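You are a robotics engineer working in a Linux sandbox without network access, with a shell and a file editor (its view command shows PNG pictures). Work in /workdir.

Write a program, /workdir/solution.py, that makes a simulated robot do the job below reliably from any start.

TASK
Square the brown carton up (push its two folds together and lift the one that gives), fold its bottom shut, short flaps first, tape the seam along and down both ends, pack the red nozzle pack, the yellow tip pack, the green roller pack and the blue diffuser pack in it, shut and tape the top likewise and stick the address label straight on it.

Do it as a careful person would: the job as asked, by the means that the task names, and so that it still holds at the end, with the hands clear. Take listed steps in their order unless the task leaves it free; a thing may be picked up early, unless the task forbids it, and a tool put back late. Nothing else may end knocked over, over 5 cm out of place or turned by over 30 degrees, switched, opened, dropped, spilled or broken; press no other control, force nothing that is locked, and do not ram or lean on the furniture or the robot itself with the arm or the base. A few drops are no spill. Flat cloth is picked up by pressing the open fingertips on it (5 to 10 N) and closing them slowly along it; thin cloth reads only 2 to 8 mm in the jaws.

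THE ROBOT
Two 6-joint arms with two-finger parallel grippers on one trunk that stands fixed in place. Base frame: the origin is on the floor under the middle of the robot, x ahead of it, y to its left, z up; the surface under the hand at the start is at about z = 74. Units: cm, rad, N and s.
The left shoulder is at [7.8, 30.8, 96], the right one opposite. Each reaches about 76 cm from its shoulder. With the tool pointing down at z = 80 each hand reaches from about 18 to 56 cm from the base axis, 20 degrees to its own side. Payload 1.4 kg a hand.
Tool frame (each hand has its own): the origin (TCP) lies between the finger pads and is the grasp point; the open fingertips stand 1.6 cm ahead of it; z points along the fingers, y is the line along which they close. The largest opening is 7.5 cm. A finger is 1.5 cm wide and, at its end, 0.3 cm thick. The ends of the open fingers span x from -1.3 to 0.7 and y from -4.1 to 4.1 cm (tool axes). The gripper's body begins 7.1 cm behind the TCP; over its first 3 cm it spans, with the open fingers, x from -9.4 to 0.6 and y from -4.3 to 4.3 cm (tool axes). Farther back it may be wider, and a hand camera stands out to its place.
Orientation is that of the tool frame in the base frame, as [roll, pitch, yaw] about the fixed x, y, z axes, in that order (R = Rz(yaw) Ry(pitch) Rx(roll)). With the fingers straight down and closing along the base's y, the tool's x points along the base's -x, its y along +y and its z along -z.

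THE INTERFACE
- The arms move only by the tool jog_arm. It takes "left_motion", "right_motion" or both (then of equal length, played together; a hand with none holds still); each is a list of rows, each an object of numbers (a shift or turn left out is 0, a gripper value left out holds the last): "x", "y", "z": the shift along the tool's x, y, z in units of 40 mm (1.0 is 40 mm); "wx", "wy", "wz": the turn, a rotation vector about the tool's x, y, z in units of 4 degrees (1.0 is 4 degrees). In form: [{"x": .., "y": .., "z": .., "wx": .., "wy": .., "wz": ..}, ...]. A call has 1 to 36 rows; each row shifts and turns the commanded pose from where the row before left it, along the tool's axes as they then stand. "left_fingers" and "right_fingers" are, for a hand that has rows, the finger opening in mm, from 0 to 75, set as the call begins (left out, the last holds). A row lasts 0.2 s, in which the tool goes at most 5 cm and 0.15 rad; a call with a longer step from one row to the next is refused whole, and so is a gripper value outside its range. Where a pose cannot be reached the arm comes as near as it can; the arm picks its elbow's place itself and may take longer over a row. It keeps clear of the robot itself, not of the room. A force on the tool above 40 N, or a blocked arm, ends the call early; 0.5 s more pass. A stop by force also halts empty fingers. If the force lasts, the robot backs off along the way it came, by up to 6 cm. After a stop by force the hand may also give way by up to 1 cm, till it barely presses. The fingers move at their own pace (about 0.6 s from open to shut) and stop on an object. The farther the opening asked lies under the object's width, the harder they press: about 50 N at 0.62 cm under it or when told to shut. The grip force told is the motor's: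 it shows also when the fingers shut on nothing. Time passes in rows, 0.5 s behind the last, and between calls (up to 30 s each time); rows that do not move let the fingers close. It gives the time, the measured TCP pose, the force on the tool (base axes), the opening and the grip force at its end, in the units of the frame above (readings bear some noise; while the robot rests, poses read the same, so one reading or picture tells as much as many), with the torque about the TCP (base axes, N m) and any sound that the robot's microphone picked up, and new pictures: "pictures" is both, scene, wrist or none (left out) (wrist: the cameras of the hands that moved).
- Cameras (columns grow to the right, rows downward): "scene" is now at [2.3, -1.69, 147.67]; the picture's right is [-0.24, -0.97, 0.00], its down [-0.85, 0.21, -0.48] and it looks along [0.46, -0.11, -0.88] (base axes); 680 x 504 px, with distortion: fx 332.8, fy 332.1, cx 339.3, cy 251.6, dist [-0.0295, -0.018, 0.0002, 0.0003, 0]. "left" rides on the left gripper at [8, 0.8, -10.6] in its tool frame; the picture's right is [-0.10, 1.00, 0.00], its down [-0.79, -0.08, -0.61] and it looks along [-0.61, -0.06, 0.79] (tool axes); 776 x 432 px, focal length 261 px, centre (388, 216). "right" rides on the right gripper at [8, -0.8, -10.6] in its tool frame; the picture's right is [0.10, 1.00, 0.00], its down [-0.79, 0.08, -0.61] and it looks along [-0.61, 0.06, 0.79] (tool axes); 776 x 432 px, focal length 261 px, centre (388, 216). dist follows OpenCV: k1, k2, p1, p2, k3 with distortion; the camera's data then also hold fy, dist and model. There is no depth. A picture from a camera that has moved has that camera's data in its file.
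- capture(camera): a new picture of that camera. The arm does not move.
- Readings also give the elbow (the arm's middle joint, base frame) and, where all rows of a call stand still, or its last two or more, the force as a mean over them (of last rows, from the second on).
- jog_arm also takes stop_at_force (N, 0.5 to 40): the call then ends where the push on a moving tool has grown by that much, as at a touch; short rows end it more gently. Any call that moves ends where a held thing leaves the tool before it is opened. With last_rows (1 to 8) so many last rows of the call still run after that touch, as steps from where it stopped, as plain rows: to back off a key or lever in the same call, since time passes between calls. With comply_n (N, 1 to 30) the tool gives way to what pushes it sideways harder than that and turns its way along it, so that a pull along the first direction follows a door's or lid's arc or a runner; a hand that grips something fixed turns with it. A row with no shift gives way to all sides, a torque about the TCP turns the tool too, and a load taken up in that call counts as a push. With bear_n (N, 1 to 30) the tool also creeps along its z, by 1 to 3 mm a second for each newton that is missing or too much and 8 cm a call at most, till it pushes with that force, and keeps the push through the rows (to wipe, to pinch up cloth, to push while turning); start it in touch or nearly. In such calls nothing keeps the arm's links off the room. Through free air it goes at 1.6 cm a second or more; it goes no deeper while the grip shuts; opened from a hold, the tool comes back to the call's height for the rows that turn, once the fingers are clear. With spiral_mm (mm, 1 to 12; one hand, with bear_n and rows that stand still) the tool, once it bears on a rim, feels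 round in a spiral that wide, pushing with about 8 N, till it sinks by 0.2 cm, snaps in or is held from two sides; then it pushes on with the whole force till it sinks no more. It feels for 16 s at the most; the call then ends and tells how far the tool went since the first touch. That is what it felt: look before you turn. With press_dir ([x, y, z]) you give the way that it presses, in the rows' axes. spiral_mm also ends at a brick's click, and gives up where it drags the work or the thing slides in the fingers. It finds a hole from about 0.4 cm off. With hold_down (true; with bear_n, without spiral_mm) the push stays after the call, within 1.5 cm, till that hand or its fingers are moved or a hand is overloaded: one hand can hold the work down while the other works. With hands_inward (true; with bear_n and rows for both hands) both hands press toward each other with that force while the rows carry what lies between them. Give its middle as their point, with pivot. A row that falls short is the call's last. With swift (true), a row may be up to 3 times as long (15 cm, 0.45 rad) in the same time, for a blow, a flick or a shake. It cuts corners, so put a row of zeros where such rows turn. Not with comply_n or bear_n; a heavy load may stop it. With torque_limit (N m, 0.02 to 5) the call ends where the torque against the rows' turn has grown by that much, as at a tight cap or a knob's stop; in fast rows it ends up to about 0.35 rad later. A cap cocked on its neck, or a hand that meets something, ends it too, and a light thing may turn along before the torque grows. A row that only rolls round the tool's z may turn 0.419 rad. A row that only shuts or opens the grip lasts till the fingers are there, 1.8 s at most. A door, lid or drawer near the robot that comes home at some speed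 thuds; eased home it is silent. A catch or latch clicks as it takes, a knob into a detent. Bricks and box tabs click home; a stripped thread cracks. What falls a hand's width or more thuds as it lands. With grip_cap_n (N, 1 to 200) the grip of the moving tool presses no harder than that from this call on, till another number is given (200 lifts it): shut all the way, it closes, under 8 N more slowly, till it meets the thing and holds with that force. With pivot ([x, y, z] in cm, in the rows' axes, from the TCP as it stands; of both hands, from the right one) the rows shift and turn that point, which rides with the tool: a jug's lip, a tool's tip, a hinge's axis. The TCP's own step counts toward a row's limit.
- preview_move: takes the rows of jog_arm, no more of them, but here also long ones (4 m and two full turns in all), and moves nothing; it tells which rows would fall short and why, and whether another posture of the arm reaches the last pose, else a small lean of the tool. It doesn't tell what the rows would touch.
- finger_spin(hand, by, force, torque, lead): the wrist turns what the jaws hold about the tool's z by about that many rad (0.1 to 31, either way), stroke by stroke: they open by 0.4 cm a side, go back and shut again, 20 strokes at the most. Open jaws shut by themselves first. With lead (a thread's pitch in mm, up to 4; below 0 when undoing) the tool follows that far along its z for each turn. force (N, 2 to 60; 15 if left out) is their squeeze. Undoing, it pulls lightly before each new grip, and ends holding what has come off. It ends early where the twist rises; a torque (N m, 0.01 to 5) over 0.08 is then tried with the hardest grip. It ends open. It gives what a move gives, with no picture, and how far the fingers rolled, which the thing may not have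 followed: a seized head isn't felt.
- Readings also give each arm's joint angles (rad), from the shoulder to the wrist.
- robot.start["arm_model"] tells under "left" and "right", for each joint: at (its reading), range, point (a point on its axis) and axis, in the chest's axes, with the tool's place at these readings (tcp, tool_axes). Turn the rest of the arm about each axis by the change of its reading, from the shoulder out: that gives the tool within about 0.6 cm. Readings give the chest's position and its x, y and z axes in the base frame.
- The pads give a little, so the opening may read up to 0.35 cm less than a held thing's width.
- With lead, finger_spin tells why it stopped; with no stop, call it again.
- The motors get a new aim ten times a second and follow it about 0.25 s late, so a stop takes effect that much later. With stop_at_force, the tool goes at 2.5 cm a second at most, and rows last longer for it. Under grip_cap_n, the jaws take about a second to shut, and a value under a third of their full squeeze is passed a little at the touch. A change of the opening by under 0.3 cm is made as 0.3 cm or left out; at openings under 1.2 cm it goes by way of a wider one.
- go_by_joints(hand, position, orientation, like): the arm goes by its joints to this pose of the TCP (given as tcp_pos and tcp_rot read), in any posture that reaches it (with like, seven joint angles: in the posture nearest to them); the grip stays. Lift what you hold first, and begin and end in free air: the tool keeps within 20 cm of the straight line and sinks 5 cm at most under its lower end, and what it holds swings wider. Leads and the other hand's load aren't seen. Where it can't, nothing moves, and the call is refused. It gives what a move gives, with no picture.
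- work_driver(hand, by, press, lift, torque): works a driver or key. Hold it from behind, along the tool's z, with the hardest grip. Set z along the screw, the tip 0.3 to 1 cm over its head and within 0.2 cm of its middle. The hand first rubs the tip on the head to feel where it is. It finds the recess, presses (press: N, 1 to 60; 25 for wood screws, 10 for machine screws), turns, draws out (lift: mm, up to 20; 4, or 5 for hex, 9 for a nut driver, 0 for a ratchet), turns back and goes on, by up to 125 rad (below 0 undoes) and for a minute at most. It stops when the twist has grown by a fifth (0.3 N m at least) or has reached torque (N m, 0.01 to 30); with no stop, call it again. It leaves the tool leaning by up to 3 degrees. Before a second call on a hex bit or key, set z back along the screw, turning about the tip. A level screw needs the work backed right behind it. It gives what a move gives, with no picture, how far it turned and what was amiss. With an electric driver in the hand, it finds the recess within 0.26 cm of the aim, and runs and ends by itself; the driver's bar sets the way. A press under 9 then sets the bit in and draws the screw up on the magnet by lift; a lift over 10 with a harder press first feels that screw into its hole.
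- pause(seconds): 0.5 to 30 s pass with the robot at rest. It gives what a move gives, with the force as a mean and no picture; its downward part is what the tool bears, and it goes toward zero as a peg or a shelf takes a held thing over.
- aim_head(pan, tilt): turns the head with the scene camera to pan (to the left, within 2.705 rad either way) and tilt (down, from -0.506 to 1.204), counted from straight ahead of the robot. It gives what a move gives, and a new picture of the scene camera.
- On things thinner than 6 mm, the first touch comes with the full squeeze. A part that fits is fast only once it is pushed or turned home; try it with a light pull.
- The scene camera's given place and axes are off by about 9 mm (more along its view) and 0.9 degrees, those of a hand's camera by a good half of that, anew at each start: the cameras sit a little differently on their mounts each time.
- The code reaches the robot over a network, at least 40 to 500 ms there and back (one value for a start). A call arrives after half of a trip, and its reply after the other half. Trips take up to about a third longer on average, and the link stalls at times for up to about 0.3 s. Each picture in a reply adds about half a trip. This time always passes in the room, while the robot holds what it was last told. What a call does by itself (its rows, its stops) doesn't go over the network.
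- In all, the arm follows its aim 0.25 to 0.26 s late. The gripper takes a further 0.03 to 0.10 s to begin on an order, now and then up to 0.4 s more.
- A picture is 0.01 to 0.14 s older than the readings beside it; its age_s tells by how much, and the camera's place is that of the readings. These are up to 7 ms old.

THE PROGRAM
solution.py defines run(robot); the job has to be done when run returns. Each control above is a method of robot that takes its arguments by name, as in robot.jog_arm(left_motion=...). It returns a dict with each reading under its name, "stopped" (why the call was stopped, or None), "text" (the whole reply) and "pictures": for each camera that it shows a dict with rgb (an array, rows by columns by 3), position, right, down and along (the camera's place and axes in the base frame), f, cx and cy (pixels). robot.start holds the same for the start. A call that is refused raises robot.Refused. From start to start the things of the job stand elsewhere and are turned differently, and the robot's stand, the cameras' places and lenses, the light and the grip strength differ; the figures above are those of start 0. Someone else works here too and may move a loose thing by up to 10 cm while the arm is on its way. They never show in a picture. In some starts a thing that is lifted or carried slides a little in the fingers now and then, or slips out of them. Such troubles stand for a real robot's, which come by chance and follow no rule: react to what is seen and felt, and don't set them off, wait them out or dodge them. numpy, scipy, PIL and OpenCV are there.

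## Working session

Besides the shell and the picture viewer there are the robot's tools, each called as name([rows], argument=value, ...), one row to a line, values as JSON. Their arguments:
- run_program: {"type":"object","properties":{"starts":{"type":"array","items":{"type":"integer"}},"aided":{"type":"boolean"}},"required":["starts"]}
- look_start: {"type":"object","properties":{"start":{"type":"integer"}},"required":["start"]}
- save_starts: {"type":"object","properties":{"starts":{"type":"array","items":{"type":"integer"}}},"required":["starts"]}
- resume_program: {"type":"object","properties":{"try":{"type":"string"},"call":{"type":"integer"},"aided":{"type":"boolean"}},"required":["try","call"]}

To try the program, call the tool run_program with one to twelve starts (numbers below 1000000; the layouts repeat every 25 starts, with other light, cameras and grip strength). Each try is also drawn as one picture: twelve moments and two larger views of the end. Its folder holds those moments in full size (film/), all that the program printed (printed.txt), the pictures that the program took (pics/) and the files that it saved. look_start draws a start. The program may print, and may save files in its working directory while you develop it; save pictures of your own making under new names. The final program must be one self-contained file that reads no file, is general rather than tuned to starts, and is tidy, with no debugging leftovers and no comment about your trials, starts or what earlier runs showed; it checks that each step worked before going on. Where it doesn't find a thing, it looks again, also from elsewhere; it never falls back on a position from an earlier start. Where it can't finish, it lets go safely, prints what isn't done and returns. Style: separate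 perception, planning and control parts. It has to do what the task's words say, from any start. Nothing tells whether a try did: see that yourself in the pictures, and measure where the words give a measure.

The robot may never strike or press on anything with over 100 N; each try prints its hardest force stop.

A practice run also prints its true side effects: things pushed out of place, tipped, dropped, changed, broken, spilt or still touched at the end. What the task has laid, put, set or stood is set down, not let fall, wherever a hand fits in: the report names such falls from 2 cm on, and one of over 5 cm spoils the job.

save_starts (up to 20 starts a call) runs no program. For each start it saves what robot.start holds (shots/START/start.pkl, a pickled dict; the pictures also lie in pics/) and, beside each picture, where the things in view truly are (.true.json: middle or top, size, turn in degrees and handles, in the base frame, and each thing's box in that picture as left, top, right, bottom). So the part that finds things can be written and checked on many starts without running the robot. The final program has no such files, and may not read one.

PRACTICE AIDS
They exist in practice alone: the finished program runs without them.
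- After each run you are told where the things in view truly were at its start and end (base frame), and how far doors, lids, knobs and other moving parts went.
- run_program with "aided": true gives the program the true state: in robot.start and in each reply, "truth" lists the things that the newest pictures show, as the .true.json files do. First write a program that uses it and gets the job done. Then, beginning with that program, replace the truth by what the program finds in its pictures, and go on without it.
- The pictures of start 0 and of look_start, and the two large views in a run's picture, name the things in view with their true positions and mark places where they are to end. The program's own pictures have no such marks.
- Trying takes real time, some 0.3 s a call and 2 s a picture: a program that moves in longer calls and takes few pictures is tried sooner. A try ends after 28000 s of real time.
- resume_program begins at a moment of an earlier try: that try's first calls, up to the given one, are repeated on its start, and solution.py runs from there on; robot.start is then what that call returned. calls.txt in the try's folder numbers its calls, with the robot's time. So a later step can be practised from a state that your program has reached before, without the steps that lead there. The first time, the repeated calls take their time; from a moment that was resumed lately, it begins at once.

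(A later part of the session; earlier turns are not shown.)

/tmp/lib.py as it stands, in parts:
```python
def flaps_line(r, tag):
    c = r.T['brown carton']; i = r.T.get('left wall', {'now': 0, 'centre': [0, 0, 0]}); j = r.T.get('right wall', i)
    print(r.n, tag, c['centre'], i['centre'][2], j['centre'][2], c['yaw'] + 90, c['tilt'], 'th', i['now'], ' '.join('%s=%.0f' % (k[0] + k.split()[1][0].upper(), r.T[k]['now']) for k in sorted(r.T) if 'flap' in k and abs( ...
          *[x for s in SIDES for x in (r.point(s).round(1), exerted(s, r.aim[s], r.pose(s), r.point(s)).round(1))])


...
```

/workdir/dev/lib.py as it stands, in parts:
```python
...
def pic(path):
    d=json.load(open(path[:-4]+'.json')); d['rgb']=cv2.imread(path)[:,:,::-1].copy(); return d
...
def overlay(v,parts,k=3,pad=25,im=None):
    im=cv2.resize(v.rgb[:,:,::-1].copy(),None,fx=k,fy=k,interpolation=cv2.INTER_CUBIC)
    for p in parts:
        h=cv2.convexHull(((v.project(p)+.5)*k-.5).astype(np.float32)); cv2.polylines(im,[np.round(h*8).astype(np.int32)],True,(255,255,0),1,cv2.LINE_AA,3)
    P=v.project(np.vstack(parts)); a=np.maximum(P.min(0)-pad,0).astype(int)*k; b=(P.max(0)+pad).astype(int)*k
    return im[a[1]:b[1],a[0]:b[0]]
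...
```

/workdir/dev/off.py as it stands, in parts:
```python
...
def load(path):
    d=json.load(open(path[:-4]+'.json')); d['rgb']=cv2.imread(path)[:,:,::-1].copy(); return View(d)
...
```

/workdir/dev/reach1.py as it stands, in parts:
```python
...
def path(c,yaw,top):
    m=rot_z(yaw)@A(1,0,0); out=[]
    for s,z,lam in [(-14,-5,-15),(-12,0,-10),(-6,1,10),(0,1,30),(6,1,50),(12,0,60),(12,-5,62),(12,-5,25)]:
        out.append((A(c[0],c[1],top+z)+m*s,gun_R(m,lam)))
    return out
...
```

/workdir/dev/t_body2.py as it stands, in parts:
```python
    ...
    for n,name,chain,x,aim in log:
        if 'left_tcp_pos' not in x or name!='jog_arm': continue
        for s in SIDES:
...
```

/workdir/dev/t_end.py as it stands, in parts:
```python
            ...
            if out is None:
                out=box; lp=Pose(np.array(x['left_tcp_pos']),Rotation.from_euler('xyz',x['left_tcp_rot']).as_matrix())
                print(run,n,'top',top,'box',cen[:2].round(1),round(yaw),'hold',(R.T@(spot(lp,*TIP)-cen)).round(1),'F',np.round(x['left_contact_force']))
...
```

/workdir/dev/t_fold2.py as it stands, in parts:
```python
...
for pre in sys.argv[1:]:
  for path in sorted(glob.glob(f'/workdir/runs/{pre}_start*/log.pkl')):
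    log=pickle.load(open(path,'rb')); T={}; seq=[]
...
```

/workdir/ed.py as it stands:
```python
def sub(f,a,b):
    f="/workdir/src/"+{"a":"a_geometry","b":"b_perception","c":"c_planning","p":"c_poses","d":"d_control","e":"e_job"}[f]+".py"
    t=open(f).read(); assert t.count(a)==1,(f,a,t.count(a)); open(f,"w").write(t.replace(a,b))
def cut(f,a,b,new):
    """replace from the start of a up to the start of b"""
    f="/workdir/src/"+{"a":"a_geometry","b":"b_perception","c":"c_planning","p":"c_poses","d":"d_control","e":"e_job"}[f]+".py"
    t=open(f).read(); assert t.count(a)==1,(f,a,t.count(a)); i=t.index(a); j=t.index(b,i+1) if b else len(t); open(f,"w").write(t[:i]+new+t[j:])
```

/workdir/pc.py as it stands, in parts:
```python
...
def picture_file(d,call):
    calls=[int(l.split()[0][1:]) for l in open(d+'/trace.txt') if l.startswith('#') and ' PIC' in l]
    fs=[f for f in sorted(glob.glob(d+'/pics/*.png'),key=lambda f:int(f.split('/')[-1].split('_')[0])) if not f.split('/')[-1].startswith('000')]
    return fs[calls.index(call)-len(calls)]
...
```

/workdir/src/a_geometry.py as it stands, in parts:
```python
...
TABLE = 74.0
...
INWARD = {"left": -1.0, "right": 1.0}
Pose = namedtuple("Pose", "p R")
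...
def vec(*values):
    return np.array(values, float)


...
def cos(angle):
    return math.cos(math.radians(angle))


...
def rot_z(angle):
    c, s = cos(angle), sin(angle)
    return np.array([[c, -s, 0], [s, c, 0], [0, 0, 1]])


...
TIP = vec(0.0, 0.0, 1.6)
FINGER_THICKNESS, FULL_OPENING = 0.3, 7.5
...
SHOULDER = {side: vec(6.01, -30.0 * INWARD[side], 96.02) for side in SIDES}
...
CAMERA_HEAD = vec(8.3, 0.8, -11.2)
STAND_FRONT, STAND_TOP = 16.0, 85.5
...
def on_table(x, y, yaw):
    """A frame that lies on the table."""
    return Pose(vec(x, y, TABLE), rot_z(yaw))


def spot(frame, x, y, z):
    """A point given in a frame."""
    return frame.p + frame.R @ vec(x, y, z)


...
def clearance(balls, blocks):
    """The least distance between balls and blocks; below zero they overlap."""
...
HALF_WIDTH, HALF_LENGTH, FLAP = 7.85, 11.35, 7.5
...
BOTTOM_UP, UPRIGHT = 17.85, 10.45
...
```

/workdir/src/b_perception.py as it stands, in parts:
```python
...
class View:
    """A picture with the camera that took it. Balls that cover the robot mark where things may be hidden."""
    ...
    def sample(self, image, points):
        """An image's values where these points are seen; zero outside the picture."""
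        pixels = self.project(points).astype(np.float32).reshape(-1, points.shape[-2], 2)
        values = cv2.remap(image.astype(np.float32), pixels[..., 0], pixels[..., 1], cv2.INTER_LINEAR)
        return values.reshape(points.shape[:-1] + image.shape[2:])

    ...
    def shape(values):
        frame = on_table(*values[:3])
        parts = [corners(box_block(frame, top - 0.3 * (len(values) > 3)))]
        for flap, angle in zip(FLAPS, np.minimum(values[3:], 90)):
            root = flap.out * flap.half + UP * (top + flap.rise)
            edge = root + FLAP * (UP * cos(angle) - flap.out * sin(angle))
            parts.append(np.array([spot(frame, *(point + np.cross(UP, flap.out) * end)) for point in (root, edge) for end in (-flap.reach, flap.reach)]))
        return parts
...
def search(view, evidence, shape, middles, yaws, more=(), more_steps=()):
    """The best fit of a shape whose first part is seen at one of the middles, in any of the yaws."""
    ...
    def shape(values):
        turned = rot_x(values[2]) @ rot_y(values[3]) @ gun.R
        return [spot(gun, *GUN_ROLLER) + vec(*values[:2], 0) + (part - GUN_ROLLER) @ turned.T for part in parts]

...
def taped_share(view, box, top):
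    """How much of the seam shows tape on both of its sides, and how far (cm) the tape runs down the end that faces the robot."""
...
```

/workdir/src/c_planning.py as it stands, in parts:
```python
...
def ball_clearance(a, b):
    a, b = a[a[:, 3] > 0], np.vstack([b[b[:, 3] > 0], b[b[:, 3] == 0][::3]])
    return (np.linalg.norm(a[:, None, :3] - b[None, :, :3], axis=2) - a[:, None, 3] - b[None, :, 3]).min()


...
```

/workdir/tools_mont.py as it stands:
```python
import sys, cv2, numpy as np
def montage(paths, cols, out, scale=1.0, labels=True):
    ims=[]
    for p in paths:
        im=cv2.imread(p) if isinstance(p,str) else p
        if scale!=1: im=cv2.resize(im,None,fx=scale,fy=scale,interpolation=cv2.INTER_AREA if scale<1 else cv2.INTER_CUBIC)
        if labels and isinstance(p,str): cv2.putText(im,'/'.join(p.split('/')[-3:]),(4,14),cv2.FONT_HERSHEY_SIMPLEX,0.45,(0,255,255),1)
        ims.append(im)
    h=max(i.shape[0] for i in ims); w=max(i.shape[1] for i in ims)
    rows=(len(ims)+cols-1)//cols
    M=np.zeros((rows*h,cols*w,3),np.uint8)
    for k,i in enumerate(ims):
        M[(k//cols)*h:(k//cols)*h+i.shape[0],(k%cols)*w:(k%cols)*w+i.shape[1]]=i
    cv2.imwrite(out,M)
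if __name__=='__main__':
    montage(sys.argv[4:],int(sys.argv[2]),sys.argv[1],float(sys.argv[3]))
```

View /workdir/v/m1.png

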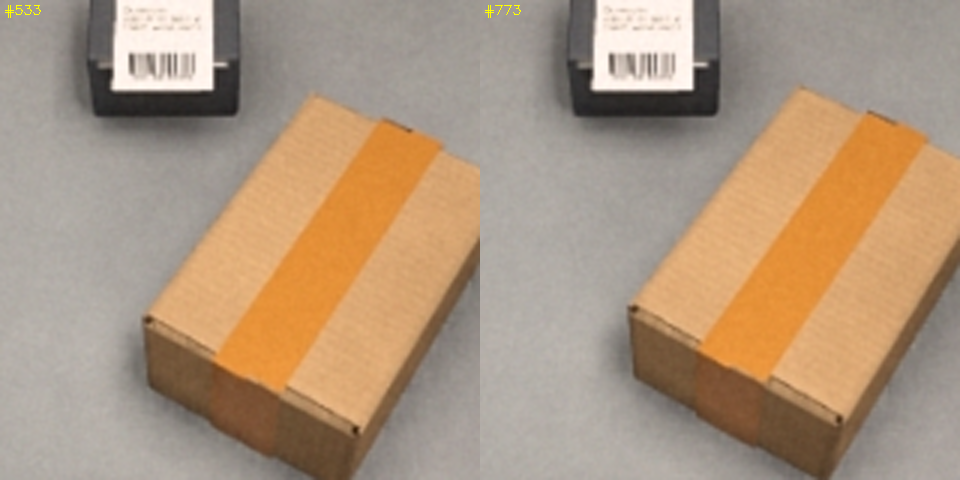

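```bash
cd /workdir; sed -n 8,62p src/b_perception.py; cat pc.py | head -30
```

```text
# For each colour: the range of its hue and the strength from which a pixel counts as of that colour.
COLOURS = {"card": (-76, -36, 0.21), "red": (-30, 15, 0.4), "yellow": (-100, -71, 0.35), "green": (-170, -120, 0.3),
           "blue": (100, 155, 0.28), "gun": (-72, 15, 0.36), "tape": (-72, -40, 0.6)}
TOP_VIEW = np.stack(np.meshgrid(np.arange(15.0, 100.0, 0.2), np.arange(-90.0, 70.0, 0.2), indexing="ij"), axis=-1)


class View:
    """A picture with the camera that took it. Balls that cover the robot mark where things may be hidden."""

    def __init__(self, picture, mount=np.zeros(6), hiding=()):
        axes = Rotation.from_matrix(np.column_stack([picture["right"], picture["down"], picture["along"]])).as_matrix()
        self.rgb = np.asarray(picture["rgb"])
        self.position = np.array(picture["position"], float) + axes @ mount[:3]
        self.R = axes @ turned_by(mount[3:])
        self.K = np.array([[picture["f"], 0, picture["cx"]], [0, picture.get("fy", picture["f"]), picture["cy"]], [0, 0, 1.0]])
        self.distortion = np.array(picture.get("dist", np.zeros(5)), float)
        self.hidden = np.zeros(self.rgb.shape[:2], np.uint8)
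        for ball in hiding:
            depth = (ball[:3] - self.position) @ self.R[:, 2]
            if depth > 3.0:
                radius = self.K[0, 0] * (ball[3] + 1.5) * norm(ball[:3] - self.position) / depth ** 2
                cv2.circle(self.hidden, tuple(np.clip(self.project(ball[:3]), -9999, 9999).astype(int).tolist()), int(radius), 1, -1)

    def project(self, points):
        local = (np.asarray(points, float) - self.position) @ self.R
        x, y = (local[..., k] / np.maximum(local[..., 2], 0.1) for k in (0, 1))
        k1, k2, p1, p2, k3 = self.distortion
        r2 = np.minimum(x * x + y * y, 2.5)
        gain = 1 + r2 * (k1 + r2 * (k2 + r2 * k3))
        bent = np.stack([x * gain + 2 * p1 * x * y + p2 * (r2 + 2 * x * x), y * gain + 2 * p2 * x * y + p1 * (r2 + 2 * y * y)], -1)
        return bent * np.diag(self.K)[:2] + self.K[:2, 2]

    def rays(self, pixels):
        pixels = np.asarray(pixels, float)
        flat = cv2.undistortPoints(pixels.reshape(-1, 1, 2), self.K, self.distortion).reshape(-1, 2)
        return (np.column_stack([flat, np.ones(len(flat))]) @ self.R.T).reshape(pixels.shape[:-1] + (3,))

    def at_height(self, pixels, z):
        rays = self.rays(pixels)
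        return self.position + rays * ((z - self.position[2]) / np.minimum(rays[..., 2], -1e-3))[..., None]

    def sample(self, image, points):
        """An image's values where these points are seen; zero outside the picture."""
        pixels = self.project(points).astype(np.float32).reshape(-1, points.shape[-2], 2)
        values = cv2.remap(image.astype(np.float32), pixels[..., 0], pixels[..., 1], cv2.INTER_LINEAR)
        return values.reshape(points.shape[:-1] + image.shape[2:])

    def from_above(self, image, z):
        return self.sample(image, np.dstack([TOP_VIEW, np.full(TOP_VIEW.shape[:2], z)]))

    def tones(self):
        """Hue, strength of colour and lightness of every pixel, as compared with the bare table."""
        logs = np.log(cv2.GaussianBlur(self.rgb.astype(np.float32), (0, 0), 0.6) + 4.0)
#!/usr/bin/env python3
# usage: pc.py run_dir cols scale x0,y0,x1,y1|- call [call...]   (pictures by the number of the call)
import sys,glob,cv2,re
from tools_mont import montage
def picture_file(d,call):
    calls=[int(l.split()[0][1:]) for l in open(d+'/trace.txt') if l.startswith('#') and ' PIC' in l]
    fs=[f for f in sorted(glob.glob(d+'/pics/*.png'),key=lambda f:int(f.split('/')[-1].split('_')[0])) if not f.split('/')[-1].startswith('000')]
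    return fs[calls.index(call)-len(calls)]
if __name__=='__main__':
    d=sorted(glob.glob('/workdir/runs/'+sys.argv[1]+'*'),key=len)[0]
    ims=[]
    for c in sys.argv[5:]:
        f=picture_file(d,int(c)); im=cv2.imread(f)
        if 'scene' not in f: im=cv2.rotate(im,cv2.ROTATE_180)
        if sys.argv[4]!='-':
            x0,y0,x1,y1=map(int,sys.argv[4].split(',')); im=im[y0:y1,x0:x1]
        k=float(sys.argv[3]); im=cv2.resize(im,None,fx=k,fy=k,interpolation=cv2.INTER_CUBIC if k>1 else cv2.INTER_AREA)
        cv2.putText(im,'#'+c,(4,14),cv2.FONT_HERSHEY_SIMPLEX,0.45,(0,255,255),1); ims.append(im)
    montage(ims,int(sys.argv[2]),'/workdir/v/m.png')
```

```bash
cd /workdir; sed -n 62,72p src/b_perception.py; cd dev; cat > t_endcol.py <<'E'
from lib import *
import re
sys.path.insert(0,'/workdir')
from pc import picture_file
def views(pre):
  for d in sorted(glob.glob(f'/workdir/runs/{pre}_start*')):
    if not os.path.exists(d+'/states.pkl'): continue
    st=pickle.load(open(d+'/states.pkl','rb'))
    lines=open(d+'/trace.txt').read().split('\n'); step=0
    for i,l in enumerate(lines):
        if l.startswith('=== STEP'): step=int(l.split()[2])
        if 'taped_share' in l:
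            call=int(re.match(r'#(\d+)',lines[i-2]).group(1))
            v=np.array(re.search(r'\[(.*?)\]',lines[i-1]).group(1).split(),float)
            e=st[1][2][1]['eyes'][1]
            mount=np.array(e['mount'][1]) if 'mount' in e else None
            yield d,call,View(pic(picture_file(d,call)),mount),on_table(*v[:3]),BOTTOM_UP if step<5 else UPRIGHT,l
if __name__=='__main__':
 for pre in sys.argv[1:]:
  for d,call,view,box,top,l in views(pre):
    hue,strength,light=view.tones
    down=np.arange(1.0,3.6,0.5)
    a=np.array([[spot(box,x,HALF_LENGTH,top-z) for z in down] for x in (-1,0,1)]); b=np.array([[spot(box,x,HALF_LENGTH,top-z) for z in down] for x in (-5.5,5.5)])
    m=lambda im,p:np.median(view.sample(im,p))
    print(d.split('/')[-1],call,'B' if top>12 else 'T','strength %.2f %.2f ratio %.2f hue %.0f %.0f light %.2f %.2f'%(m(strength,a),m(strength,b),m(strength,a)/m(strength,b),m(hue,a),m(hue,b),m(light,a),m(light,b)),np.round(taped_share(view,box,top),1))
E
python3 t_endcol.py 109 108 107
```

```text
        logs = np.log(cv2.GaussianBlur(self.rgb.astype(np.float32), (0, 0), 0.6) + 4.0)
        rows, columns = np.mgrid[0:logs.shape[0]:6, 0:logs.shape[1]:6]
        x, y, _ = self.at_height(np.dstack([columns, rows]), TABLE).transpose(2, 0, 1)
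        near = logs[rows, columns]
        grey = np.ptp(near, axis=2) < 0.3
        table = near[grey & (x > 35) & (x < 78) & (y > -55) & (y < 45)]
        table = table if len(table) > 100 else near[grey]
        table = table[table[:, 1] > np.percentile(table[:, 1], 75) - 0.45]
        red, green, blue = (logs - np.median(table, axis=0)).transpose(2, 0, 1)
        return np.degrees(np.arctan2(blue - green, red - green)), np.hypot(blue - green, red - green), green

109_start1 223 B strength 1.10 0.44 ratio 2.50 hue -63 -52 light -0.84 -0.65 [1.  6.5]
109_start1 449 T strength 0.93 0.44 ratio 2.12 hue -60 -54 light -0.84 -0.64 [1. 7.]
109_start10 234 B strength 0.79 0.43 ratio 1.83 hue -56 -54 light -0.52 -0.43 [1.  6.5]
109_start10 462 T strength 0.66 0.42 ratio 1.56 hue -52 -53 light -0.57 -0.48 [1. 7.]
109_start11 223 B strength 0.74 0.42 ratio 1.75 hue -55 -53 light -0.57 -0.51 [1.  6.5]
109_start11 455 T strength 0.60 0.43 ratio 1.40 hue -50 -53 light -0.58 -0.49 [1.  6.5]
109_start16 347 B strength 1.16 0.44 ratio 2.62 hue -65 -54 light -0.77 -0.59 [1.  6.5]
109_start16 587 T strength 1.14 0.43 ratio 2.65 hue -64 -55 light -0.85 -0.62 [1. 7.]
109_start2 244 B strength 0.68 0.45 ratio 1.53 hue -52 -54 light -0.67 -0.64 [1. 6.]
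109_start2 564 T strength 0.53 0.44 ratio 1.21 hue -47 -53 light -0.63 -0.64 [1. 1.]
109_start2 763 T strength 0.55 0.43 ratio 1.27 hue -48 -53 light -0.63 -0.62 [1.  1.5]
109_start2 886 T strength 0.56 0.44 ratio 1.26 hue -47 -53 light -0.65 -0.62 [1. 2.]
109_start21 273 B strength 0.75 0.44 ratio 1.69 hue -54 -53 light -0.72 -0.64 [1.  6.5]
109_start21 533 T strength 0.54 0.44 ratio 1.24 hue -49 -54 light -0.66 -0.63 [1. 1.]
109_start21 612 T strength 0.53 0.43 ratio 1.25 hue -48 -53 light -0.64 -0.62 [1.  1.5]
109_start21 694 T strength 0.54 0.43 ratio 1.24 hue -47 -53 light -0.65 -0.64 [1.  1.5]
109_start21 773 T strength 0.53 0.43 ratio 1.23 hue -47 -53 light -0.65 -0.61 [1. 1.]
109_start5 213 B strength 0.94 0.43 ratio 2.19 hue -61 -52 light -0.61 -0.49 [1.  6.5]
109_start5 451 T strength 0.70 0.43 ratio 1.64 hue -53 -53 light -0.63 -0.54 [1. 7.]
108_start0 231 B strength 0.94 0.45 ratio 2.08 hue -60 -54 light -0.87 -0.74 [1.  6.5]
108_start0 493 T strength 0.80 0.46 ratio 1.74 hue -56 -55 light -0.87 -0.69 [1. 7.]
108_start1 224 B strength 0.79 0.43 ratio 1.84 hue -56 -54 light -0.70 -0.61 [1.  6.5]
108_start12 224 B strength 0.91 0.43 ratio 2.14 hue -60 -52 light -0.75 -0.62 [1.  6.5]
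108_start12 457 T strength 0.69 0.43 ratio 1.60 hue -53 -53 light -0.75 -0.66 [1. 7.]
108_start16 252 B strength 0.47 0.43 ratio 1.10 hue -56 -54 light -0.59 -0.58 [1.  1.5]
108_start16 341 B strength 0.45 0.43 ratio 1.04 hue -54 -53 light -0.60 -0.58 [1.  1.5]
108_start16 430 B strength 0.45 0.43 ratio 1.04 hue -55 -53 light -0.58 -0.58 [1.  1.5]
108_start16 519 B strength 0.44 0.43 ratio 1.04 hue -54 -53 light -0.58 -0.58 [1.  1.5]
108_start2 324 B strength 0.44 0.45 ratio 0.99 hue -54 -53 light -0.61 -0.62 [1. 0.]
108_start2 429 B strength 0.44 0.44 ratio 1.00 hue -54 -53 light -0.59 -0.61 [1. 0.]
108_start4 296 B strength 0.45 0.43 ratio 1.06 hue -54 -52 light -0.63 -0.63 [1. 2.]
108_start4 377 B strength 0.67 0.43 ratio 1.55 hue -53 -53 light -0.66 -0.63 [1. 6.]
108_start5 260 B strength 0.93 0.42 ratio 2.19 hue -59 -53 light -0.61 -0.47 [1.  6.5]
108_start5 488 T strength 0.70 0.43 ratio 1.62 hue -53 -54 light -0.62 -0.51 [1. 7.]
108_start6 249 B strength 0.80 0.44 ratio 1.82 hue -58 -52 light -0.71 -0.66 [1.  2.5]
108_start6 329 B strength 0.92 0.44 ratio 2.09 hue -61 -53 light -0.70 -0.64 [1.  2.5]
108_start6 410 B strength 0.86 0.44 ratio 1.96 hue -59 -53 light -0.70 -0.64 [1.  2.5]
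108_start6 492 B strength 1.02 0.43 ratio 2.38 hue -62 -52 light -0.80 -0.65 [1.  4.5]
108_start6 858 T strength 0.64 0.44 ratio 1.47 hue -51 -53 light -0.71 -0.64 [1. 6.]
107_start0 217 B strength 0.83 0.45 ratio 1.84 hue -60 -55 light -0.75 -0.67 [1.  2.5]
107_start0 314 B strength 0.64 0.45 ratio 1.44 hue -57 -55 light -0.71 -0.69 [1.  2.5]
107_start0 408 B strength 0.65 0.44 ratio 1.49 hue -55 -52 light -0.75 -0.71 [1. 2.]
107_start0 504 B strength 0.74 0.45 ratio 1.66 hue -57 -52 light -0.78 -0.68 [1.  2.5]
107_start2 260 B strength 0.45 0.43 ratio 1.05 hue -54 -52 light -0.60 -0.61 [1.  1.5]
107_start2 348 B strength 0.44 0.44 ratio 1.00 hue -54 -52 light -0.62 -0.63 [1.  1.5]
107_start2 449 B strength 0.45 0.44 ratio 1.02 hue -53 -52 light -0.61 -0.64 [1.  1.5]
107_start2 552 B strength 0.45 0.44 ratio 1.00 hue -54 -53 light -0.63 -0.64 [1.  1.5]
107_start3 251 B strength 0.85 0.44 ratio 1.95 hue -58 -53 light -0.78 -0.64 [1.  6.5]
107_start3 473 T strength 0.60 0.43 ratio 1.39 hue -50 -53 light -0.68 -0.61 [1. 7.]
107_start4 297 B strength 0.77 0.43 ratio 1.79 hue -56 -52 light -0.67 -0.58 [0.8 6.5]
107_start4 390 B strength 0.76 0.43 ratio 1.77 hue -56 -52 light -0.66 -0.59 [1.  6.5]
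107_start7 213 B strength 0.78 0.43 ratio 1.83 hue -56 -53 light -0.70 -0.61 [1.  6.5]
107_start7 441 T strength 0.57 0.42 ratio 1.35 hue -49 -53 light -0.67 -0.61 [1.  6.5]
```

```bash
cd /workdir; cat > /tmp/e5.py <<'E'
from ed import sub,cut
cut('b','def taped_share(view, box, top):','def find_stuck_label','''def taped_share(view, box, top):
    """How much of the seam shows tape on both of its sides, and how far (up to 4 cm) the tape runs down the end that faces the robot."""
    hue, strength, _ = view.tones
    redness = strength * np.cos(np.radians(hue))

    def redder(points, beside):
        return view.sample(redness, np.array(points)) > 1.18 * np.median(view.sample(redness, np.array(beside)))

    along = np.arange(-10.5, 10.6, 0.5)
    seam = redder([[spot(box, x, y, top) for y in along] for x in (-0.8, 0.8)], [[spot(box, x, y, top) for y in along] for x in (-6, 6)])
    down = np.arange(0.5, 4.1, 0.5)
    end = redder([[spot(box, 0, HALF_LENGTH, top - z) for z in down]], [[spot(box, x, HALF_LENGTH, top - z) for z in down] for x in (-5.5, 5.5)])
    return seam.all(axis=0).mean(), 0.5 * end.sum()


''')
sub('a','''    least = np.inf
    for pose in poses:
        x, _, z = pose.p + pose.R @ (CAMERA_HEAD * vec(1, -INWARD[side], 1))
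        room = min(math.hypot(max(x - STAND_FRONT, 0), max(z - STAND_TOP, 0)) - 3.0, z - TABLE - 3.5)
''','''    least = np.inf
    for pose in poses:
        x, _, z = camera_head(side, pose)
        room = min(math.hypot(max(x - STAND_FRONT, 0), max(z - STAND_TOP, 0)) - 3.0, z - TABLE - 3.5, shoulder_room(side, pose))
''')
sub('a','''def reach_margin(side, *poses):
    """How well the arm reaches all these poses, with its camera clear of the stand and the table; below zero it cannot."""''','''def camera_head(side, pose):
    return pose.p + pose.R @ (CAMERA_HEAD * vec(1, -INWARD[side], 1))


def shoulder_room(side, pose):
    """How far the hand's camera is from meeting the foot of its own arm."""
    x, y, z = camera_head(side, pose) - SHOULDER[side]
    return math.hypot(x, y, max(z, 0)) - 11.0


def reach_margin(side, *poses):
    """How well the arm reaches all these poses, with its camera clear of the robot and the table; below zero it cannot."""''')
sub('c','return min(clearance(balls, blocks), ball_clearance(balls, other_arm) - 1.0)','return min(clearance(balls, blocks), ball_clearance(balls, other_arm) - 1.0, shoulder_room(side, pose))')
E
PYTHONPATH=/workdir python3 /tmp/e5.py; cd dev; python3 t_endcol.py 109 108 107 | awk '{print $1,$2,$3,$(NF-1),$NF}' | sed 's/_start/_/' | paste - - - -
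```

```text
109_1 223 B [1. 4.]	109_1 449 T [1. 4.]	109_10 234 B [1. 4.]	109_10 462 T [1. 4.]
109_11 223 B [1. 4.]	109_11 455 T [1. 4.]	109_16 347 B [1. 4.]	109_16 587 T [1. 4.]
109_2 244 B [1. 4.]	109_2 564 T [1. 4.]	109_2 763 T [1. 4.]	109_2 886 T [1. 4.]
109_21 273 B [1. 4.]	109_21 533 T [1. 4.]	109_21 612 T [1. 4.]	109_21 694 T [1. 4.]
109_21 773 T [1. 4.]	109_5 213 B [1. 4.]	109_5 451 T [1. 4.]	108_0 231 B [1. 4.]
108_0 493 T [1. 4.]	108_1 224 B [1. 4.]	108_12 224 B [1. 4.]	108_12 457 T [1. 4.]
108_16 252 B [1. 1.5]	108_16 341 B [1. 1.5]	108_16 430 B [1. 1.5]	108_16 519 B [1. 1.5]
108_2 324 B [1. 0.]	108_2 429 B [1. 0.]	108_4 296 B [1. 2.]	108_4 377 B [1. 4.]
108_5 260 B [1. 4.]	108_5 488 T [1. 4.]	108_6 249 B [1. 3.]	108_6 329 B [1. 3.]
108_6 410 B [1. 2.5]	108_6 492 B [1. 4.]	108_6 858 T [1. 4.]	107_0 217 B [1. 2.5]
107_0 314 B [1. 2.5]	107_0 408 B [1. 2.5]	107_0 504 B [1. 2.5]	107_2 260 B [1. 1.5]
107_2 348 B [1. 1.5]	107_2 449 B [1. 1.5]	107_2 552 B [1. 1.5]	107_3 251 B [1. 4.]
107_3 473 T [1. 4.]	107_4 297 B 4. ]	107_4 390 B [1. 4.]	107_7 213 B [1. 4.]
107_7 441 T [1. 4.]			
```

```bash
cd /workdir; grep -v "^    find_\|settle<\|anchor" runs/109_start9/trace.txt | sed -n '/STEP 1 /,$p' | cut -c1-210 | grep -n "TROUBLE\|STEP\|STOPPED\|C=\|attempt" | cut -c1-250 | sed -n 1,75p
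```

```text
1:=== STEP 1 squaring the carton up at call 10
2:--- attempt square_up at call 10
14:TROUBLE the yellow pack has moved @ see_pack_below < take_pack
50:#65 190 move<drag<make_room<square_up L[42.1 -11.1 75.4] F[1 0 0] g0.0 R[41.9 -36.2 78.4] F[0 0 1] g7.5 STOPPED stopped in row 12 (left hand): the arm was blocked; the commanded pose is now the measured one | C
51:TROUBLE a move was stopped: stopped in row 12 (left hand): the arm was blocked; the commanded pose is now the measured one @ send < <genexpr>
70:#88 248 move<open_out<square_up L[42.8 -6.1 75.5] F[1 7 10] g0.0 R[43.8 -45.4 78.2] F[-1 -7 1] g0.5 | C=[43.8 -18.7 75. ],-90,t4
71:#89 251 move<open_out<square_up L[42.7 -6.2 75.5] F[-1 13 10] g0.0 R[43.5 -44.7 82.1] F[1 -12 3] g0.5 | C=[43.7 -18.6 76.1],-91,t10
74:TROUBLE the fold does not give @ open_out < square_up
75:#92 257 move<free_hands L[43. -6. 75.6] F[4 -2 -2] g0.0 R[43.5 -45. 82. ] F[-3 2 0] g0.6 | C=[43.8 -18.8 74.2],-90,t0
87:#105 288 move<open_out<square_up L[43.1 -6.3 75.4] F[-1 10 10] g0.0 R[43.3 -45.8 78.4] F[0 -9 -1] g0.5 | C=[44.1 -19.1 75. ],-90,t4
88:#106 291 move<open_out<square_up L[43.1 -6.3 75.4] F[-1 14 10] g0.0 R[43.1 -45. 82.5] F[3 -15 1] g0.5 | C=[44. -18.9 76.2],-90,t11
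91:TROUBLE the fold does not give @ open_out < square_up
92:#109 297 move<free_hands L[43.2 -6.5 75.5] F[1 -1 0] g0.0 R[43.1 -44.8 82.3] F[0 1 0] g0.6 | C=[44.2 -19.4 74.2],-90,t0
104:#123 329 move<open_out<square_up L[43. -6.8 75. ] F[-2 9 9] g0.0 R[44. -46.3 78.4] F[-3 -4 0] g0.5 | C=[44.3 -19.7 74.9],-89,t4
105:#124 332 move<open_out<square_up L[42.9 -6.9 74.9] F[0 11 7] g0.0 R[43.5 -43.6 83.8] F[1 -10 3] g0.6 | C=[44.1 -19.8 74.2],-89,t0 | th=37
106:#125 339 move<bend_over<open_out<square_up L[42.5 -2. 74.4] F[2 0 -1] g0.0 R[43.5 -21.3 85.4] F[0 -1 1] g0.6 | C=[43.7 -19.3 74.2],-85,t0 | th=135
110:=== STEP 2 standing it bottom up at call 128
111:--- attempt stand_bottom_up at call 128
118:#136 385 move<carry_tube<roll_box<stand_bottom_up L[33.2 -16.6 91. ] F[0 0 -1] g0.0 | C=[45.1 -19. 74.2],-85,t0
122:TROUBLE the flap is not in the jaws @ carry_tube < roll_box
129:TROUBLE the box has not rolled @ roll_box < stand_bottom_up
140:#156 425 move<carry_tube<roll_box<stand_bottom_up L[35.2 -16.3 91.7] F[0 -1 1] g0.3 | C=[45.4 -19.2 75.2],-83,t5 | bB=-11 | fT=4
141:#157 433 move<carry_tube<roll_box<stand_bottom_up L[46.1 -2. 101.7] F[-2 2 1] g0.2 | C=[35. -6.4 86.2],-88,t74 | bB=6 | fT=7
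142:#158 436 move<carry_tube<roll_box<stand_bottom_up L[51.9 -2.1 99.1] F[-1 0 5] g0.2 | C=[36.7 -6.1 86.7],-89,t90 | fT=3
143:#159 438 move<grip<carry_tube<roll_box L[50.9 -1.7 96.7] F[-1 0 0] g7.5 | C=[36.2 -6.1 86.6],-88,t90 | bB=1
148:=== STEP 3 folding its bottom shut at call 162
149:--- attempt fold_short_flaps at call 162
152:#166 454 move<true_up<fold_short_flaps<fold L[37.3 3.7 96.9] F[0 1 0] g7.5 R[47.4 -13. 96.2] F[2 -1 1] g7.5 | C=[36.1 -7.1 86.6],-104,t90 | lB=5 | th=123
153:#167 457 move<true_up<fold_short_flaps<fold L[32.6 10.1 96. ] F[2 -3 1] g7.5 R[52.2 -19.5 96.3] F[-1 1 -1] g7.5 | C=[35.5 -5.6 86.6],-95,t90 | lB=1 | th=99
168:--- attempt fold_long_flaps at call 184
172:#189 538 move<squeeze_along<shift_box<shift_for_taping L[32.1 -4.1 87.7] F[-4 4 -1] g0.0 R[53.1 -15.3 87.2] F[1 -1 1] g0.0 | C=[39.3 -17.5 86.6],-21,t90 | th=87
180:#198 562 move<fold_flap<fold_long_flaps<fold L[44. -3. 97.5] F[1 6 3] g0.0 R[38.7 -19.2 90.5] F[-2 -4 -1] g7.5 | C=[39.2 -17.9 86.6],-22,t89 | bB=25
187:#205 583 move<fold_flap<fold_long_flaps<fold L[46. 2.5 99.1] F[-3 2 -1] g0.0 R[37.5 -22.2 90.1] F[0 1 0] g0.0 | C=[39.2 -18.9 86.6],-20,t90 | bB=53
192:#211 597 move<fold_flap<fold_long_flaps<fold L[44.4 -2.2 89.9] F[1 5 0] g0.0 R[39.7 -17.5 97.3] F[-4 -6 3] g7.4 | C=[38.6 -19. 86.6],-22,t90 | fB=32
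199:#218 616 move<fold_flap<fold_long_flaps<fold L[45.6 0.4 89.8] F[1 -2 -1] g0.0 R[37.6 -23.9 99.4] F[1 1 1] g0.0 | C=[38.6 -18.7 86.6],-18,t90 | fB=53
201:=== STEP 4 taping its bottom at call 219
202:--- attempt tape at call 219
205:#223 629 move<squeeze_along<shift_box<shift_for_taping L[43.8 -2.5 87.4] F[0 8 0] g0.0 R[38.8 -20.2 87.1] F[-3 -6 -1] g0.0 | C=[38.5 -19.1 86.6],-18,t90
206:#224 631 move<squeeze_along<shift_box<shift_for_taping L[47. -1. 87.8] F[0 5 1] g0.0 R[39. -17.5 86.9] F[-1 -7 -1] g0.0 | C=[38.9 -16.3 86.7],-29,t90
232:#254 701 move<hold_flaps<tape L[38.5 -7.4 94. ] F[0 -1 3] g7.5 | C=[38.3 -14.5 86.6],-32,t90 | bB=80
233:#255 703 move<hold_flaps<tape L[38.1 -6.6 92.6] F[1 -2 12] g7.5 | C=[38. -13.8 86.6],-32,t90 | bB=90
235:#257 708 move<grip<hold_flaps<tape L[38. -8.4 92.9] F[-1 -1 1] g4.0 STOPPED stopped in row 4 (left hand): the held thing left the tool; the commanded pose is now the measured one | C=[38.5 -14. 86.6],-30,t90 | 
236:TROUBLE a move was stopped: stopped in row 4 (left hand): the held thing left the tool; the commanded pose is now the measured one @ send < <genexpr>
239:#261 718 move<travel<park<free_hands L[20.1 50. 98.1] F[1 2 1] g4.9 | C=[26.6 11.8 88.2],0,t161 | fB=52
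253:TROUBLE the carton is not seen as it should be @ see_carton < attempt
```

```bash
cd /workdir; grep -A16 "^#250 " runs/109_start9/trace.txt | cut -c1-330; grep -B8 -A6 "TROUBLE a move was stopped" runs/109_start16/trace.txt | cut -c1-260; ./pc.py 109_start9 2 2.5 230,110,460,350 251 262
```

```text
#250 694 move<travel<approach<hold_flaps L[39.5 -7.5 101.6] F[0 2 0] g0.0
#251 695 move<settle<approach<hold_flaps L[39.5 -7.7 101.9] F[0 1 0] g7.5
#252 695 picture<scene<find<see_carton PIC
    find_carton  [43.1 -9.5 61.1 88.8 88.1 53.2 65.2] misfit 0.04 seen 0.64
#253 698 move<hold_flaps<tape L[39.2 -8.1 97.3] F[1 -1 1] g7.5
#254 701 move<hold_flaps<tape L[38.5 -7.4 94. ] F[0 -1 3] g7.5 | C=[38.3 -14.5 86.6],-32,t90 | bB=80
#255 703 move<hold_flaps<tape L[38.1 -6.6 92.6] F[1 -2 12] g7.5 | C=[38. -13.8 86.6],-32,t90 | bB=90
#256 705 move<hold_flaps<tape L[38.1 -6.6 92.5] F[-3 2 19] g7.5
#257 708 move<grip<hold_flaps<tape L[38. -8.4 92.9] F[-1 -1 1] g4.0 STOPPED stopped in row 4 (left hand): the held thing left the tool; the commanded pose is now the measured one | C=[38.5 -14. 86.6],-30,t90 | fB=41 | gun=[61.7 -20.9 102.3],140,t92 | bB=53
#258 709 anchor<move<grip<hold_flaps
TROUBLE a move was stopped: stopped in row 4 (left hand): the held thing left the tool; the commanded pose is now the measured one @ send < <genexpr>
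#259 710 move<free_hands L[37.9 -8.4 92.9] F[0 1 0] g4.0 R[61.7 -19.6 106.4] F[-2 1 -5] g2.2 | gun=[60.8 -21. 100.6],151,t90
#260 712 move<grip<free_hands L[37.9 -8.4 93. ] F[0 0 -1] g5.0
#261 718 move<travel<park<free_hands L[20.1 50. 98.1] F[1 2 1] g4.9 | C=[26.6 11.8 88.2],0,t161 | fB=52
#262 726 move<travel<put_gun<free_hands R[46.7 -61. 83.7] F[-6 6 -4] g2.2 | gun=[51.7 -58.2 84. ],21,t5
#263 728 move<put_gun<free_hands R[46.5 -61. 78.3] F[-1 0 -3] g2.2 | gun=[51.5 -58. 78.7],21,t5
#264 731 move<put_gun<free_hands R[46.8 -61.4 75.9] F[-1 2 1] g2.2 | gun=[52.1 -58.3 76.9],21,t0
#208 522 move<go<tape_first_end<tape R[60.6 -19.6 106.6] F[4 -3 -6] g2.2 | gun=[61.7 -21.4 100.6],148,t91
#209 523 move<go<tape_first_end<tape R[60.5 -19.6 108.3] F[9 -3 -4] g2.2 | gun=[61.7 -21.3 102.2],150,t90
#210 524 move<go<tape_first_end<tape R[60.4 -19.5 109.8] F[8 -4 -4] g2.2 | gun=[61.7 -21.3 103.8],150,t90
#211 527 move<go<tape_first_end<tape R[61.5 -19.6 110. ] F[-10 2 -8] g2.2 | gun=[62.5 -21.2 103.9],148,t91
TROUBLE the tape does not stick to the far end @ tape_first_end < tape
#212 529 move<free_hands L[42.7 -5.5 93.4] F[0 0 1] g4.0 R[61.7 -20. 108.2] F[1 0 -3] g2.2 STOPPED stopped in row 6 (left hand): the held thing left the tool; the commanded pose is now the measured one | gun=[62.3 -21.5 102.1],159,t88 | bT=-1
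#213 530 anchor<move<free_hands
#214 531 anchor<move<free_hands | gun=[62.2 -22.1 99.8],168,t86
TROUBLE a move was stopped: stopped in row 6 (left hand): the held thing left the tool; the commanded pose is now the measured one @ send < <genexpr>
#215 532 move<free_hands<free_hands L[42.8 -5.4 93.4] F[-1 0 -1] g4.0 R[62. -20.4 106. ] F[-1 0 -5] g2.2
#216 534 move<grip<free_hands<free_hands L[42.8 -5.4 93.4] F[0 0 0] g5.0
#217 539 move<travel<park<free_hands L[20.1 50.1 97.8] F[0 0 -1] g5.0 | C=[41.4 13.1 86.6],-46,t90 | blue=[42.3 31.8 75.5],-140,t0 | bB=42
#218 547 move<travel<put_gun<free_hands R[47.3 -62. 96.3] F[1 -1 -4] g2.2 | gun=[48.7 -55.9 96.8],54,t32
#219 550 move<travel<put_gun<free_hands R[47.6 -59.7 84.7] F[-5 5 -5] g2.2 | gun=[51. -54.2 85.2],33,t0
#220 551 move<put_gun<free_hands<free_hands R[47.7 -59.8 79.5] F[-2 1 -4] g2.2 | gun=[51.1 -54.3 79.9],33,t0Traceback (most recent call last):
  File "/workdir/./pc.py", line 13, in <module>
    f=picture_file(d,int(c)); im=cv2.imread(f)
  File "/workdir/./pc.py", line 8, in picture_file
    return fs[calls.index(call)-len(calls)]
              ~~~~~~~~~~~^^^^^^
ValueError: 251 is not in list
```

```bash
cd /workdir/dev; cat > t_str.py <<'E'
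from lib import *
for pre in sys.argv[1:]:
  for path in sorted(glob.glob(f'/workdir/runs/{pre}_start*/log.pkl')):
    log=pickle.load(open(path,'rb')); T={}; row=[]
    for n,name,chain,x,aim in log:
        fresh=[t['name'] for t in x.get('truth') or []]
        for t in x.get('truth') or []: T[t['name']]=t
        if 'hold_flaps' in chain and name=='jog_arm' and 'approach' not in chain:
            C=T['brown carton']; up=C['centre'][2]>83; top=BOTTOM_UP if up else UPRIGHT
            B=rot_z(C['yaw']+90); o=vec(*C['centre'][:2],74+top-.25)+B@vec(7.7 if up else -7.7,0,0)
            R=Rotation.from_euler('xyz',x['left_tcp_rot']).as_matrix(); p=B.T@(vec(*x['left_tcp_pos'])+R@TIP-o)
            fl=[('%.0f'%T[k]['now'] if k in fresh else '?') for k in sorted(T) if ('back' in k or 'front' in k) and ('bottom' if up else 'top') in k]
            if not up: fl=fl[::-1]
            row.append('%.1f,%.1f %s'%(p[0],p[2],'/'.join(fl)))
            if 'grip' in chain: print(path.split('/')[3].replace('start',''),n,'B' if up else 'T',' | '.join(row),'STOP' if x['stopped'] else ''); row=[]
        elif 'approach<hold' in chain: row=[]
E
python3 t_str.py 108 109
```

```text
108_0 175 B -0.1,4.3 52/53 | 0.1,2.7 66/64 | 0.0,0.7 90/88 | 0.0,0.5 90/89 | 1.0,0.5 90/90 
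108_0 437 T 0.0,4.7 53/53 | 0.0,2.7 66/65 | 0.1,0.7 90/88 | 0.0,0.7 90/89 | 0.3,0.6 90/90 
108_1 163 B -0.2,4.8 51/52 | 0.3,3.0 62/71 | 0.1,1.5 85/85 | 0.1,1.1 90/88 | 1.5,1.0 90/72 
108_12 167 B -0.1,4.4 51/50 | 0.1,2.0 67/62 | 0.1,0.3 83/84 | 0.1,-0.2 88/90 | -1.0,-0.3 90/90 
108_12 400 T -0.0,5.1 52/53 | 0.3,1.9 65/64 | 0.3,0.2 84/87 | 0.4,-0.1 86/90 | -0.6,-0.3 90/90 
108_16 187 B -0.1,4.1 52/53 | 0.1,2.4 65/68 | 0.1,0.5 88/90 | 0.3,0.3 89/90 | -0.6,0.2 90/90 
108_16 276 B -0.1,4.4 90/90 | 0.1,0.7 90/90 | -0.1,0.4 90/90 | 0.0,0.3 90/90 | -0.5,0.3 90/90 
108_16 365 B 0.1,4.1 90/90 | 0.3,0.7 90/90 | 0.1,0.4 90/90 | 0.1,0.3 90/90 | -0.4,0.3 90/90 
108_16 454 B 0.1,4.2 91/90 | 0.2,0.7 90/90 | 0.1,0.4 90/90 | 0.1,0.3 90/90 | -0.2,0.3 90/90 
108_2 257 B -0.4,5.3 52/57 | -0.1,3.2 67/75 | -0.1,1.7 91/89 | -0.2,1.6 91/90 | 0.8,1.6 91/87 
108_2 361 B -0.1,4.4 91/90 | 0.0,2.0 91/90 | -0.2,1.6 91/90 | -0.2,1.5 91/90 | -0.6,1.6 91/90 
108_4 238 B -0.2,4.8 41/55 | -0.1,3.2 50/70 | 0.2,1.4 67/86 | 0.2,0.9 76/90 | 0.3,0.7 86/90 
108_4 320 B -0.1,4.5 90/90 | 0.2,1.4 90/90 | 0.4,1.0 90/90 | 0.4,0.7 90/90 | -1.2,0.7 90/90 
108_5 202 B -0.2,4.5 55/53 | -0.3,2.8 70/67 | -0.3,1.0 90/87 | -0.3,0.9 90/87 | 0.8,0.8 90/90 
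108_5 431 T -0.3,5.3 52/53 | -0.1,2.9 66/67 | -0.3,1.0 90/88 | -0.4,0.9 90/89 | 0.1,0.9 90/90 
108_6 193 B 0.3,4.5 52/52 | 0.3,2.3 62/73 | 0.6,0.7 80/90 | 0.5,0.6 81/90 | -0.5,0.4 89/90 
108_6 273 B 0.1,4.3 90/90 | 0.7,1.0 90/90 | 0.8,0.6 90/90 | 0.7,0.5 90/90 | -0.9,0.4 90/90 
108_6 354 B 0.0,4.4 90/90 | 0.6,1.0 90/90 | 0.6,0.6 90/90 | 0.5,0.4 90/90 | -1.0,0.4 90/90 
108_6 435 B 0.2,4.6 90/90 | 0.5,1.0 90/90 | 0.7,0.6 90/90 | 0.5,0.5 90/90 | -0.9,0.4 90/90 
108_6 687 T 0.3,5.3 52/23 | 1.0,3.4 52/23 | 1.4,-2.6 54/30 | 1.5,-2.8 56/30 | 2.0,-2.7 56/30 
108_6 802 T -0.3,5.1 53/53 | -0.4,2.4 62/71 | -0.2,0.7 81/90 | -0.2,0.6 81/90 | -1.0,0.4 89/90 
109_1 167 B -0.4,4.7 52/53 | -0.1,3.0 68/69 | -0.3,1.3 90/86 | -0.3,1.2 90/86 | 1.1,1.0 90/90 
109_1 393 T 0.2,5.0 50/52 | 0.1,3.1 64/71 | -0.1,1.3 90/87 | -0.1,1.2 90/88 | 0.4,1.1 90/90 
109_10 174 B -0.0,4.4 54/53 | 0.3,2.0 73/59 | 0.2,0.4 88/82 | 0.2,0.1 90/87 | 0.9,0.0 90/90 
109_10 407 T 0.2,4.7 53/53 | 0.5,2.2 70/60 | 0.4,0.5 89/84 | 0.4,0.3 90/87 | 0.8,0.2 90/90 
109_11 164 B -0.6,4.5 52/54 | -0.2,2.7 64/72 | -0.0,0.9 85/90 | -0.1,0.8 86/91 | -1.0,0.7 90/91 
109_11 399 T -0.1,4.9 52/54 | -0.1,2.7 62/73 | 0.1,1.0 84/90 | 0.1,0.9 84/90 | -0.6,0.8 90/90 
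109_16 186 B 0.7,4.7 50/25 | 2.6,1.2 58/25 | 3.7,-0.1 53/25 | 3.8,-0.2 53/25 | 5.4,-0.1 39/25 
109_16 287 B -0.2,4.3 53/53 | 0.1,2.4 66/67 | 0.2,0.6 86/89 | 0.2,0.3 89/90 | -0.3,0.3 90/90 
109_16 530 T -0.1,4.8 53/53 | 0.2,2.4 64/68 | 0.3,0.5 87/90 | 0.2,0.4 88/90 | -0.2,0.4 90/90 
109_2 187 B -0.2,5.1 53/58 | 0.0,3.2 67/78 | -0.2,1.6 91/91 | -0.2,1.6 91/91 | 0.3,1.6 91/91 
109_2 508 T 0.3,5.3 50/58 | 0.3,3.2 62/77 | 0.3,1.8 87/89 | 0.2,1.5 90/90 | 0.4,1.5 90/90 
109_2 625 T -0.0,4.8 90/90 | 0.2,1.9 90/90 | 0.1,1.6 90/90 | 0.1,1.2 90/90 | 0.0,1.5 90/90 
109_2 707 T 0.3,4.9 90/90 | 0.5,1.8 90/90 | 0.4,1.5 90/90 | 0.3,1.4 90/90 | 0.3,1.5 90/90 
109_2 830 T 0.3,5.2 90/90 | 0.4,1.8 90/90 | 0.4,1.5 90/90 | 0.3,1.1 90/90 | 0.2,1.4 90/90 
109_21 217 B -0.2,4.9 53/55 | 0.1,2.9 62/73 | 0.2,1.1 88/90 | -0.0,0.9 90/90 | 0.3,0.9 90/90 
109_21 476 T -0.2,5.0 52/55 | 0.2,2.8 61/74 | 0.2,1.1 86/89 | 0.2,1.0 90/90 | 0.1,0.9 90/90 
109_21 556 T 0.2,4.7 90/90 | 0.6,1.3 90/90 | 0.4,0.9 90/90 | 0.6,0.8 90/90 | 0.0,0.8 90/90 
109_21 637 T 0.5,4.7 90/90 | 0.7,1.4 90/90 | 0.6,0.9 90/90 | 0.6,0.9 90/90 | 0.3,0.9 90/90 
109_21 717 T 0.1,4.7 90/90 | 0.5,1.3 90/90 | 0.3,0.9 90/90 | 0.3,0.8 90/90 | -0.0,0.8 90/90 
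109_5 156 B -0.3,4.4 56/53 | -0.3,2.9 68/65 | -0.4,1.0 90/88 | -0.3,0.9 90/88 | 0.4,0.8 90/90 
109_5 394 T -0.1,4.9 52/53 | -0.2,2.7 69/68 | -0.4,1.0 90/88 | -0.4,0.9 90/90 | -0.1,0.8 90/90 
109_9 257 B -0.3,4.5 53/53 | -1.5,1.1 80/52 | -1.5,-0.3 90/52 | -1.5,-0.4 90/52 | -3.2,0.1 53/41 STOP
```

```bash
cd /workdir/dev; cat > t_fing.py <<'E'
from lib import *
import re
sys.path.insert(0,'/workdir')
from pc import picture_file
def cases(pres):
 for pre in pres:
  for d in sorted(glob.glob(f'/workdir/runs/{pre}*')):
    st=pickle.load(open(d+'/states.pkl','rb'))
    if 1 not in st: continue
    mount=np.array(st[1][2][1]['eyes'][1]['mount'][1])
    log=pickle.load(open(d+'/log.pkl','rb')); T={}; last=None
    for k,(n,name,chain,x,aim) in enumerate(log):
        for t in x.get('truth') or []: T[t['name']]=t
        if 'picture' in chain and last and 'approach<hold_flaps' in last[0] and k+2<len(log):
            y=last[1]; P=Pose(vec(*y['left_tcp_pos']),Rotation.from_euler('xyz',y['left_tcp_rot']).as_matrix())
            C=T['brown carton']; up=C['centre'][2]>83; top=BOTTOM_UP if up else UPRIGHT
            B=rot_z(C['yaw']+90); box=Pose(vec(*C['centre'][:2],74)+B@vec(7.7 if up else -7.7,0,0),B)
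            U={t['name']:t for t in log[k+2][3].get('truth') or []}
            fl=[round(U[k]['now']) for k in sorted(U) if ('back' in k or 'front' in k) and ('bottom' if up else 'top') in k]
            yield d.split('/')[-1],n,View(pic(picture_file(d,n)),mount),P,box,top,fl if up else fl[::-1]
        last=(chain,x)
def fingers(P,opening=7.5):
    return [np.array([spot(P,x,s*(opening/2+t),1.6-back) for back in (0,8.7) for x in (0.6,-0.7-back) for t in (0,min(FINGER_THICKNESS+0.25*back,2.2))]) for s in (-1,1)]
if __name__=='__main__':
    ims=[]
    for name,n,view,P,box,top,fl in cases(sys.argv[1:]):
        if min(fl)>88: continue
        im=overlay(view,fingers(P),k=4,pad=22); im=np.ascontiguousarray(im); cv2.putText(im,'%s %d %s'%(name,n,fl),(3,14),0,0.5,(0,255,255),1); ims.append(cv2.resize(im,(400,int(400*im.shape[0]/im.shape[1]))))
    montage(ims[:8],4,'/workdir/v/m.png')
E
python3 t_fing.py 109_start9 109_start10 109_start2 109_start16
```

```text
(no output)
```

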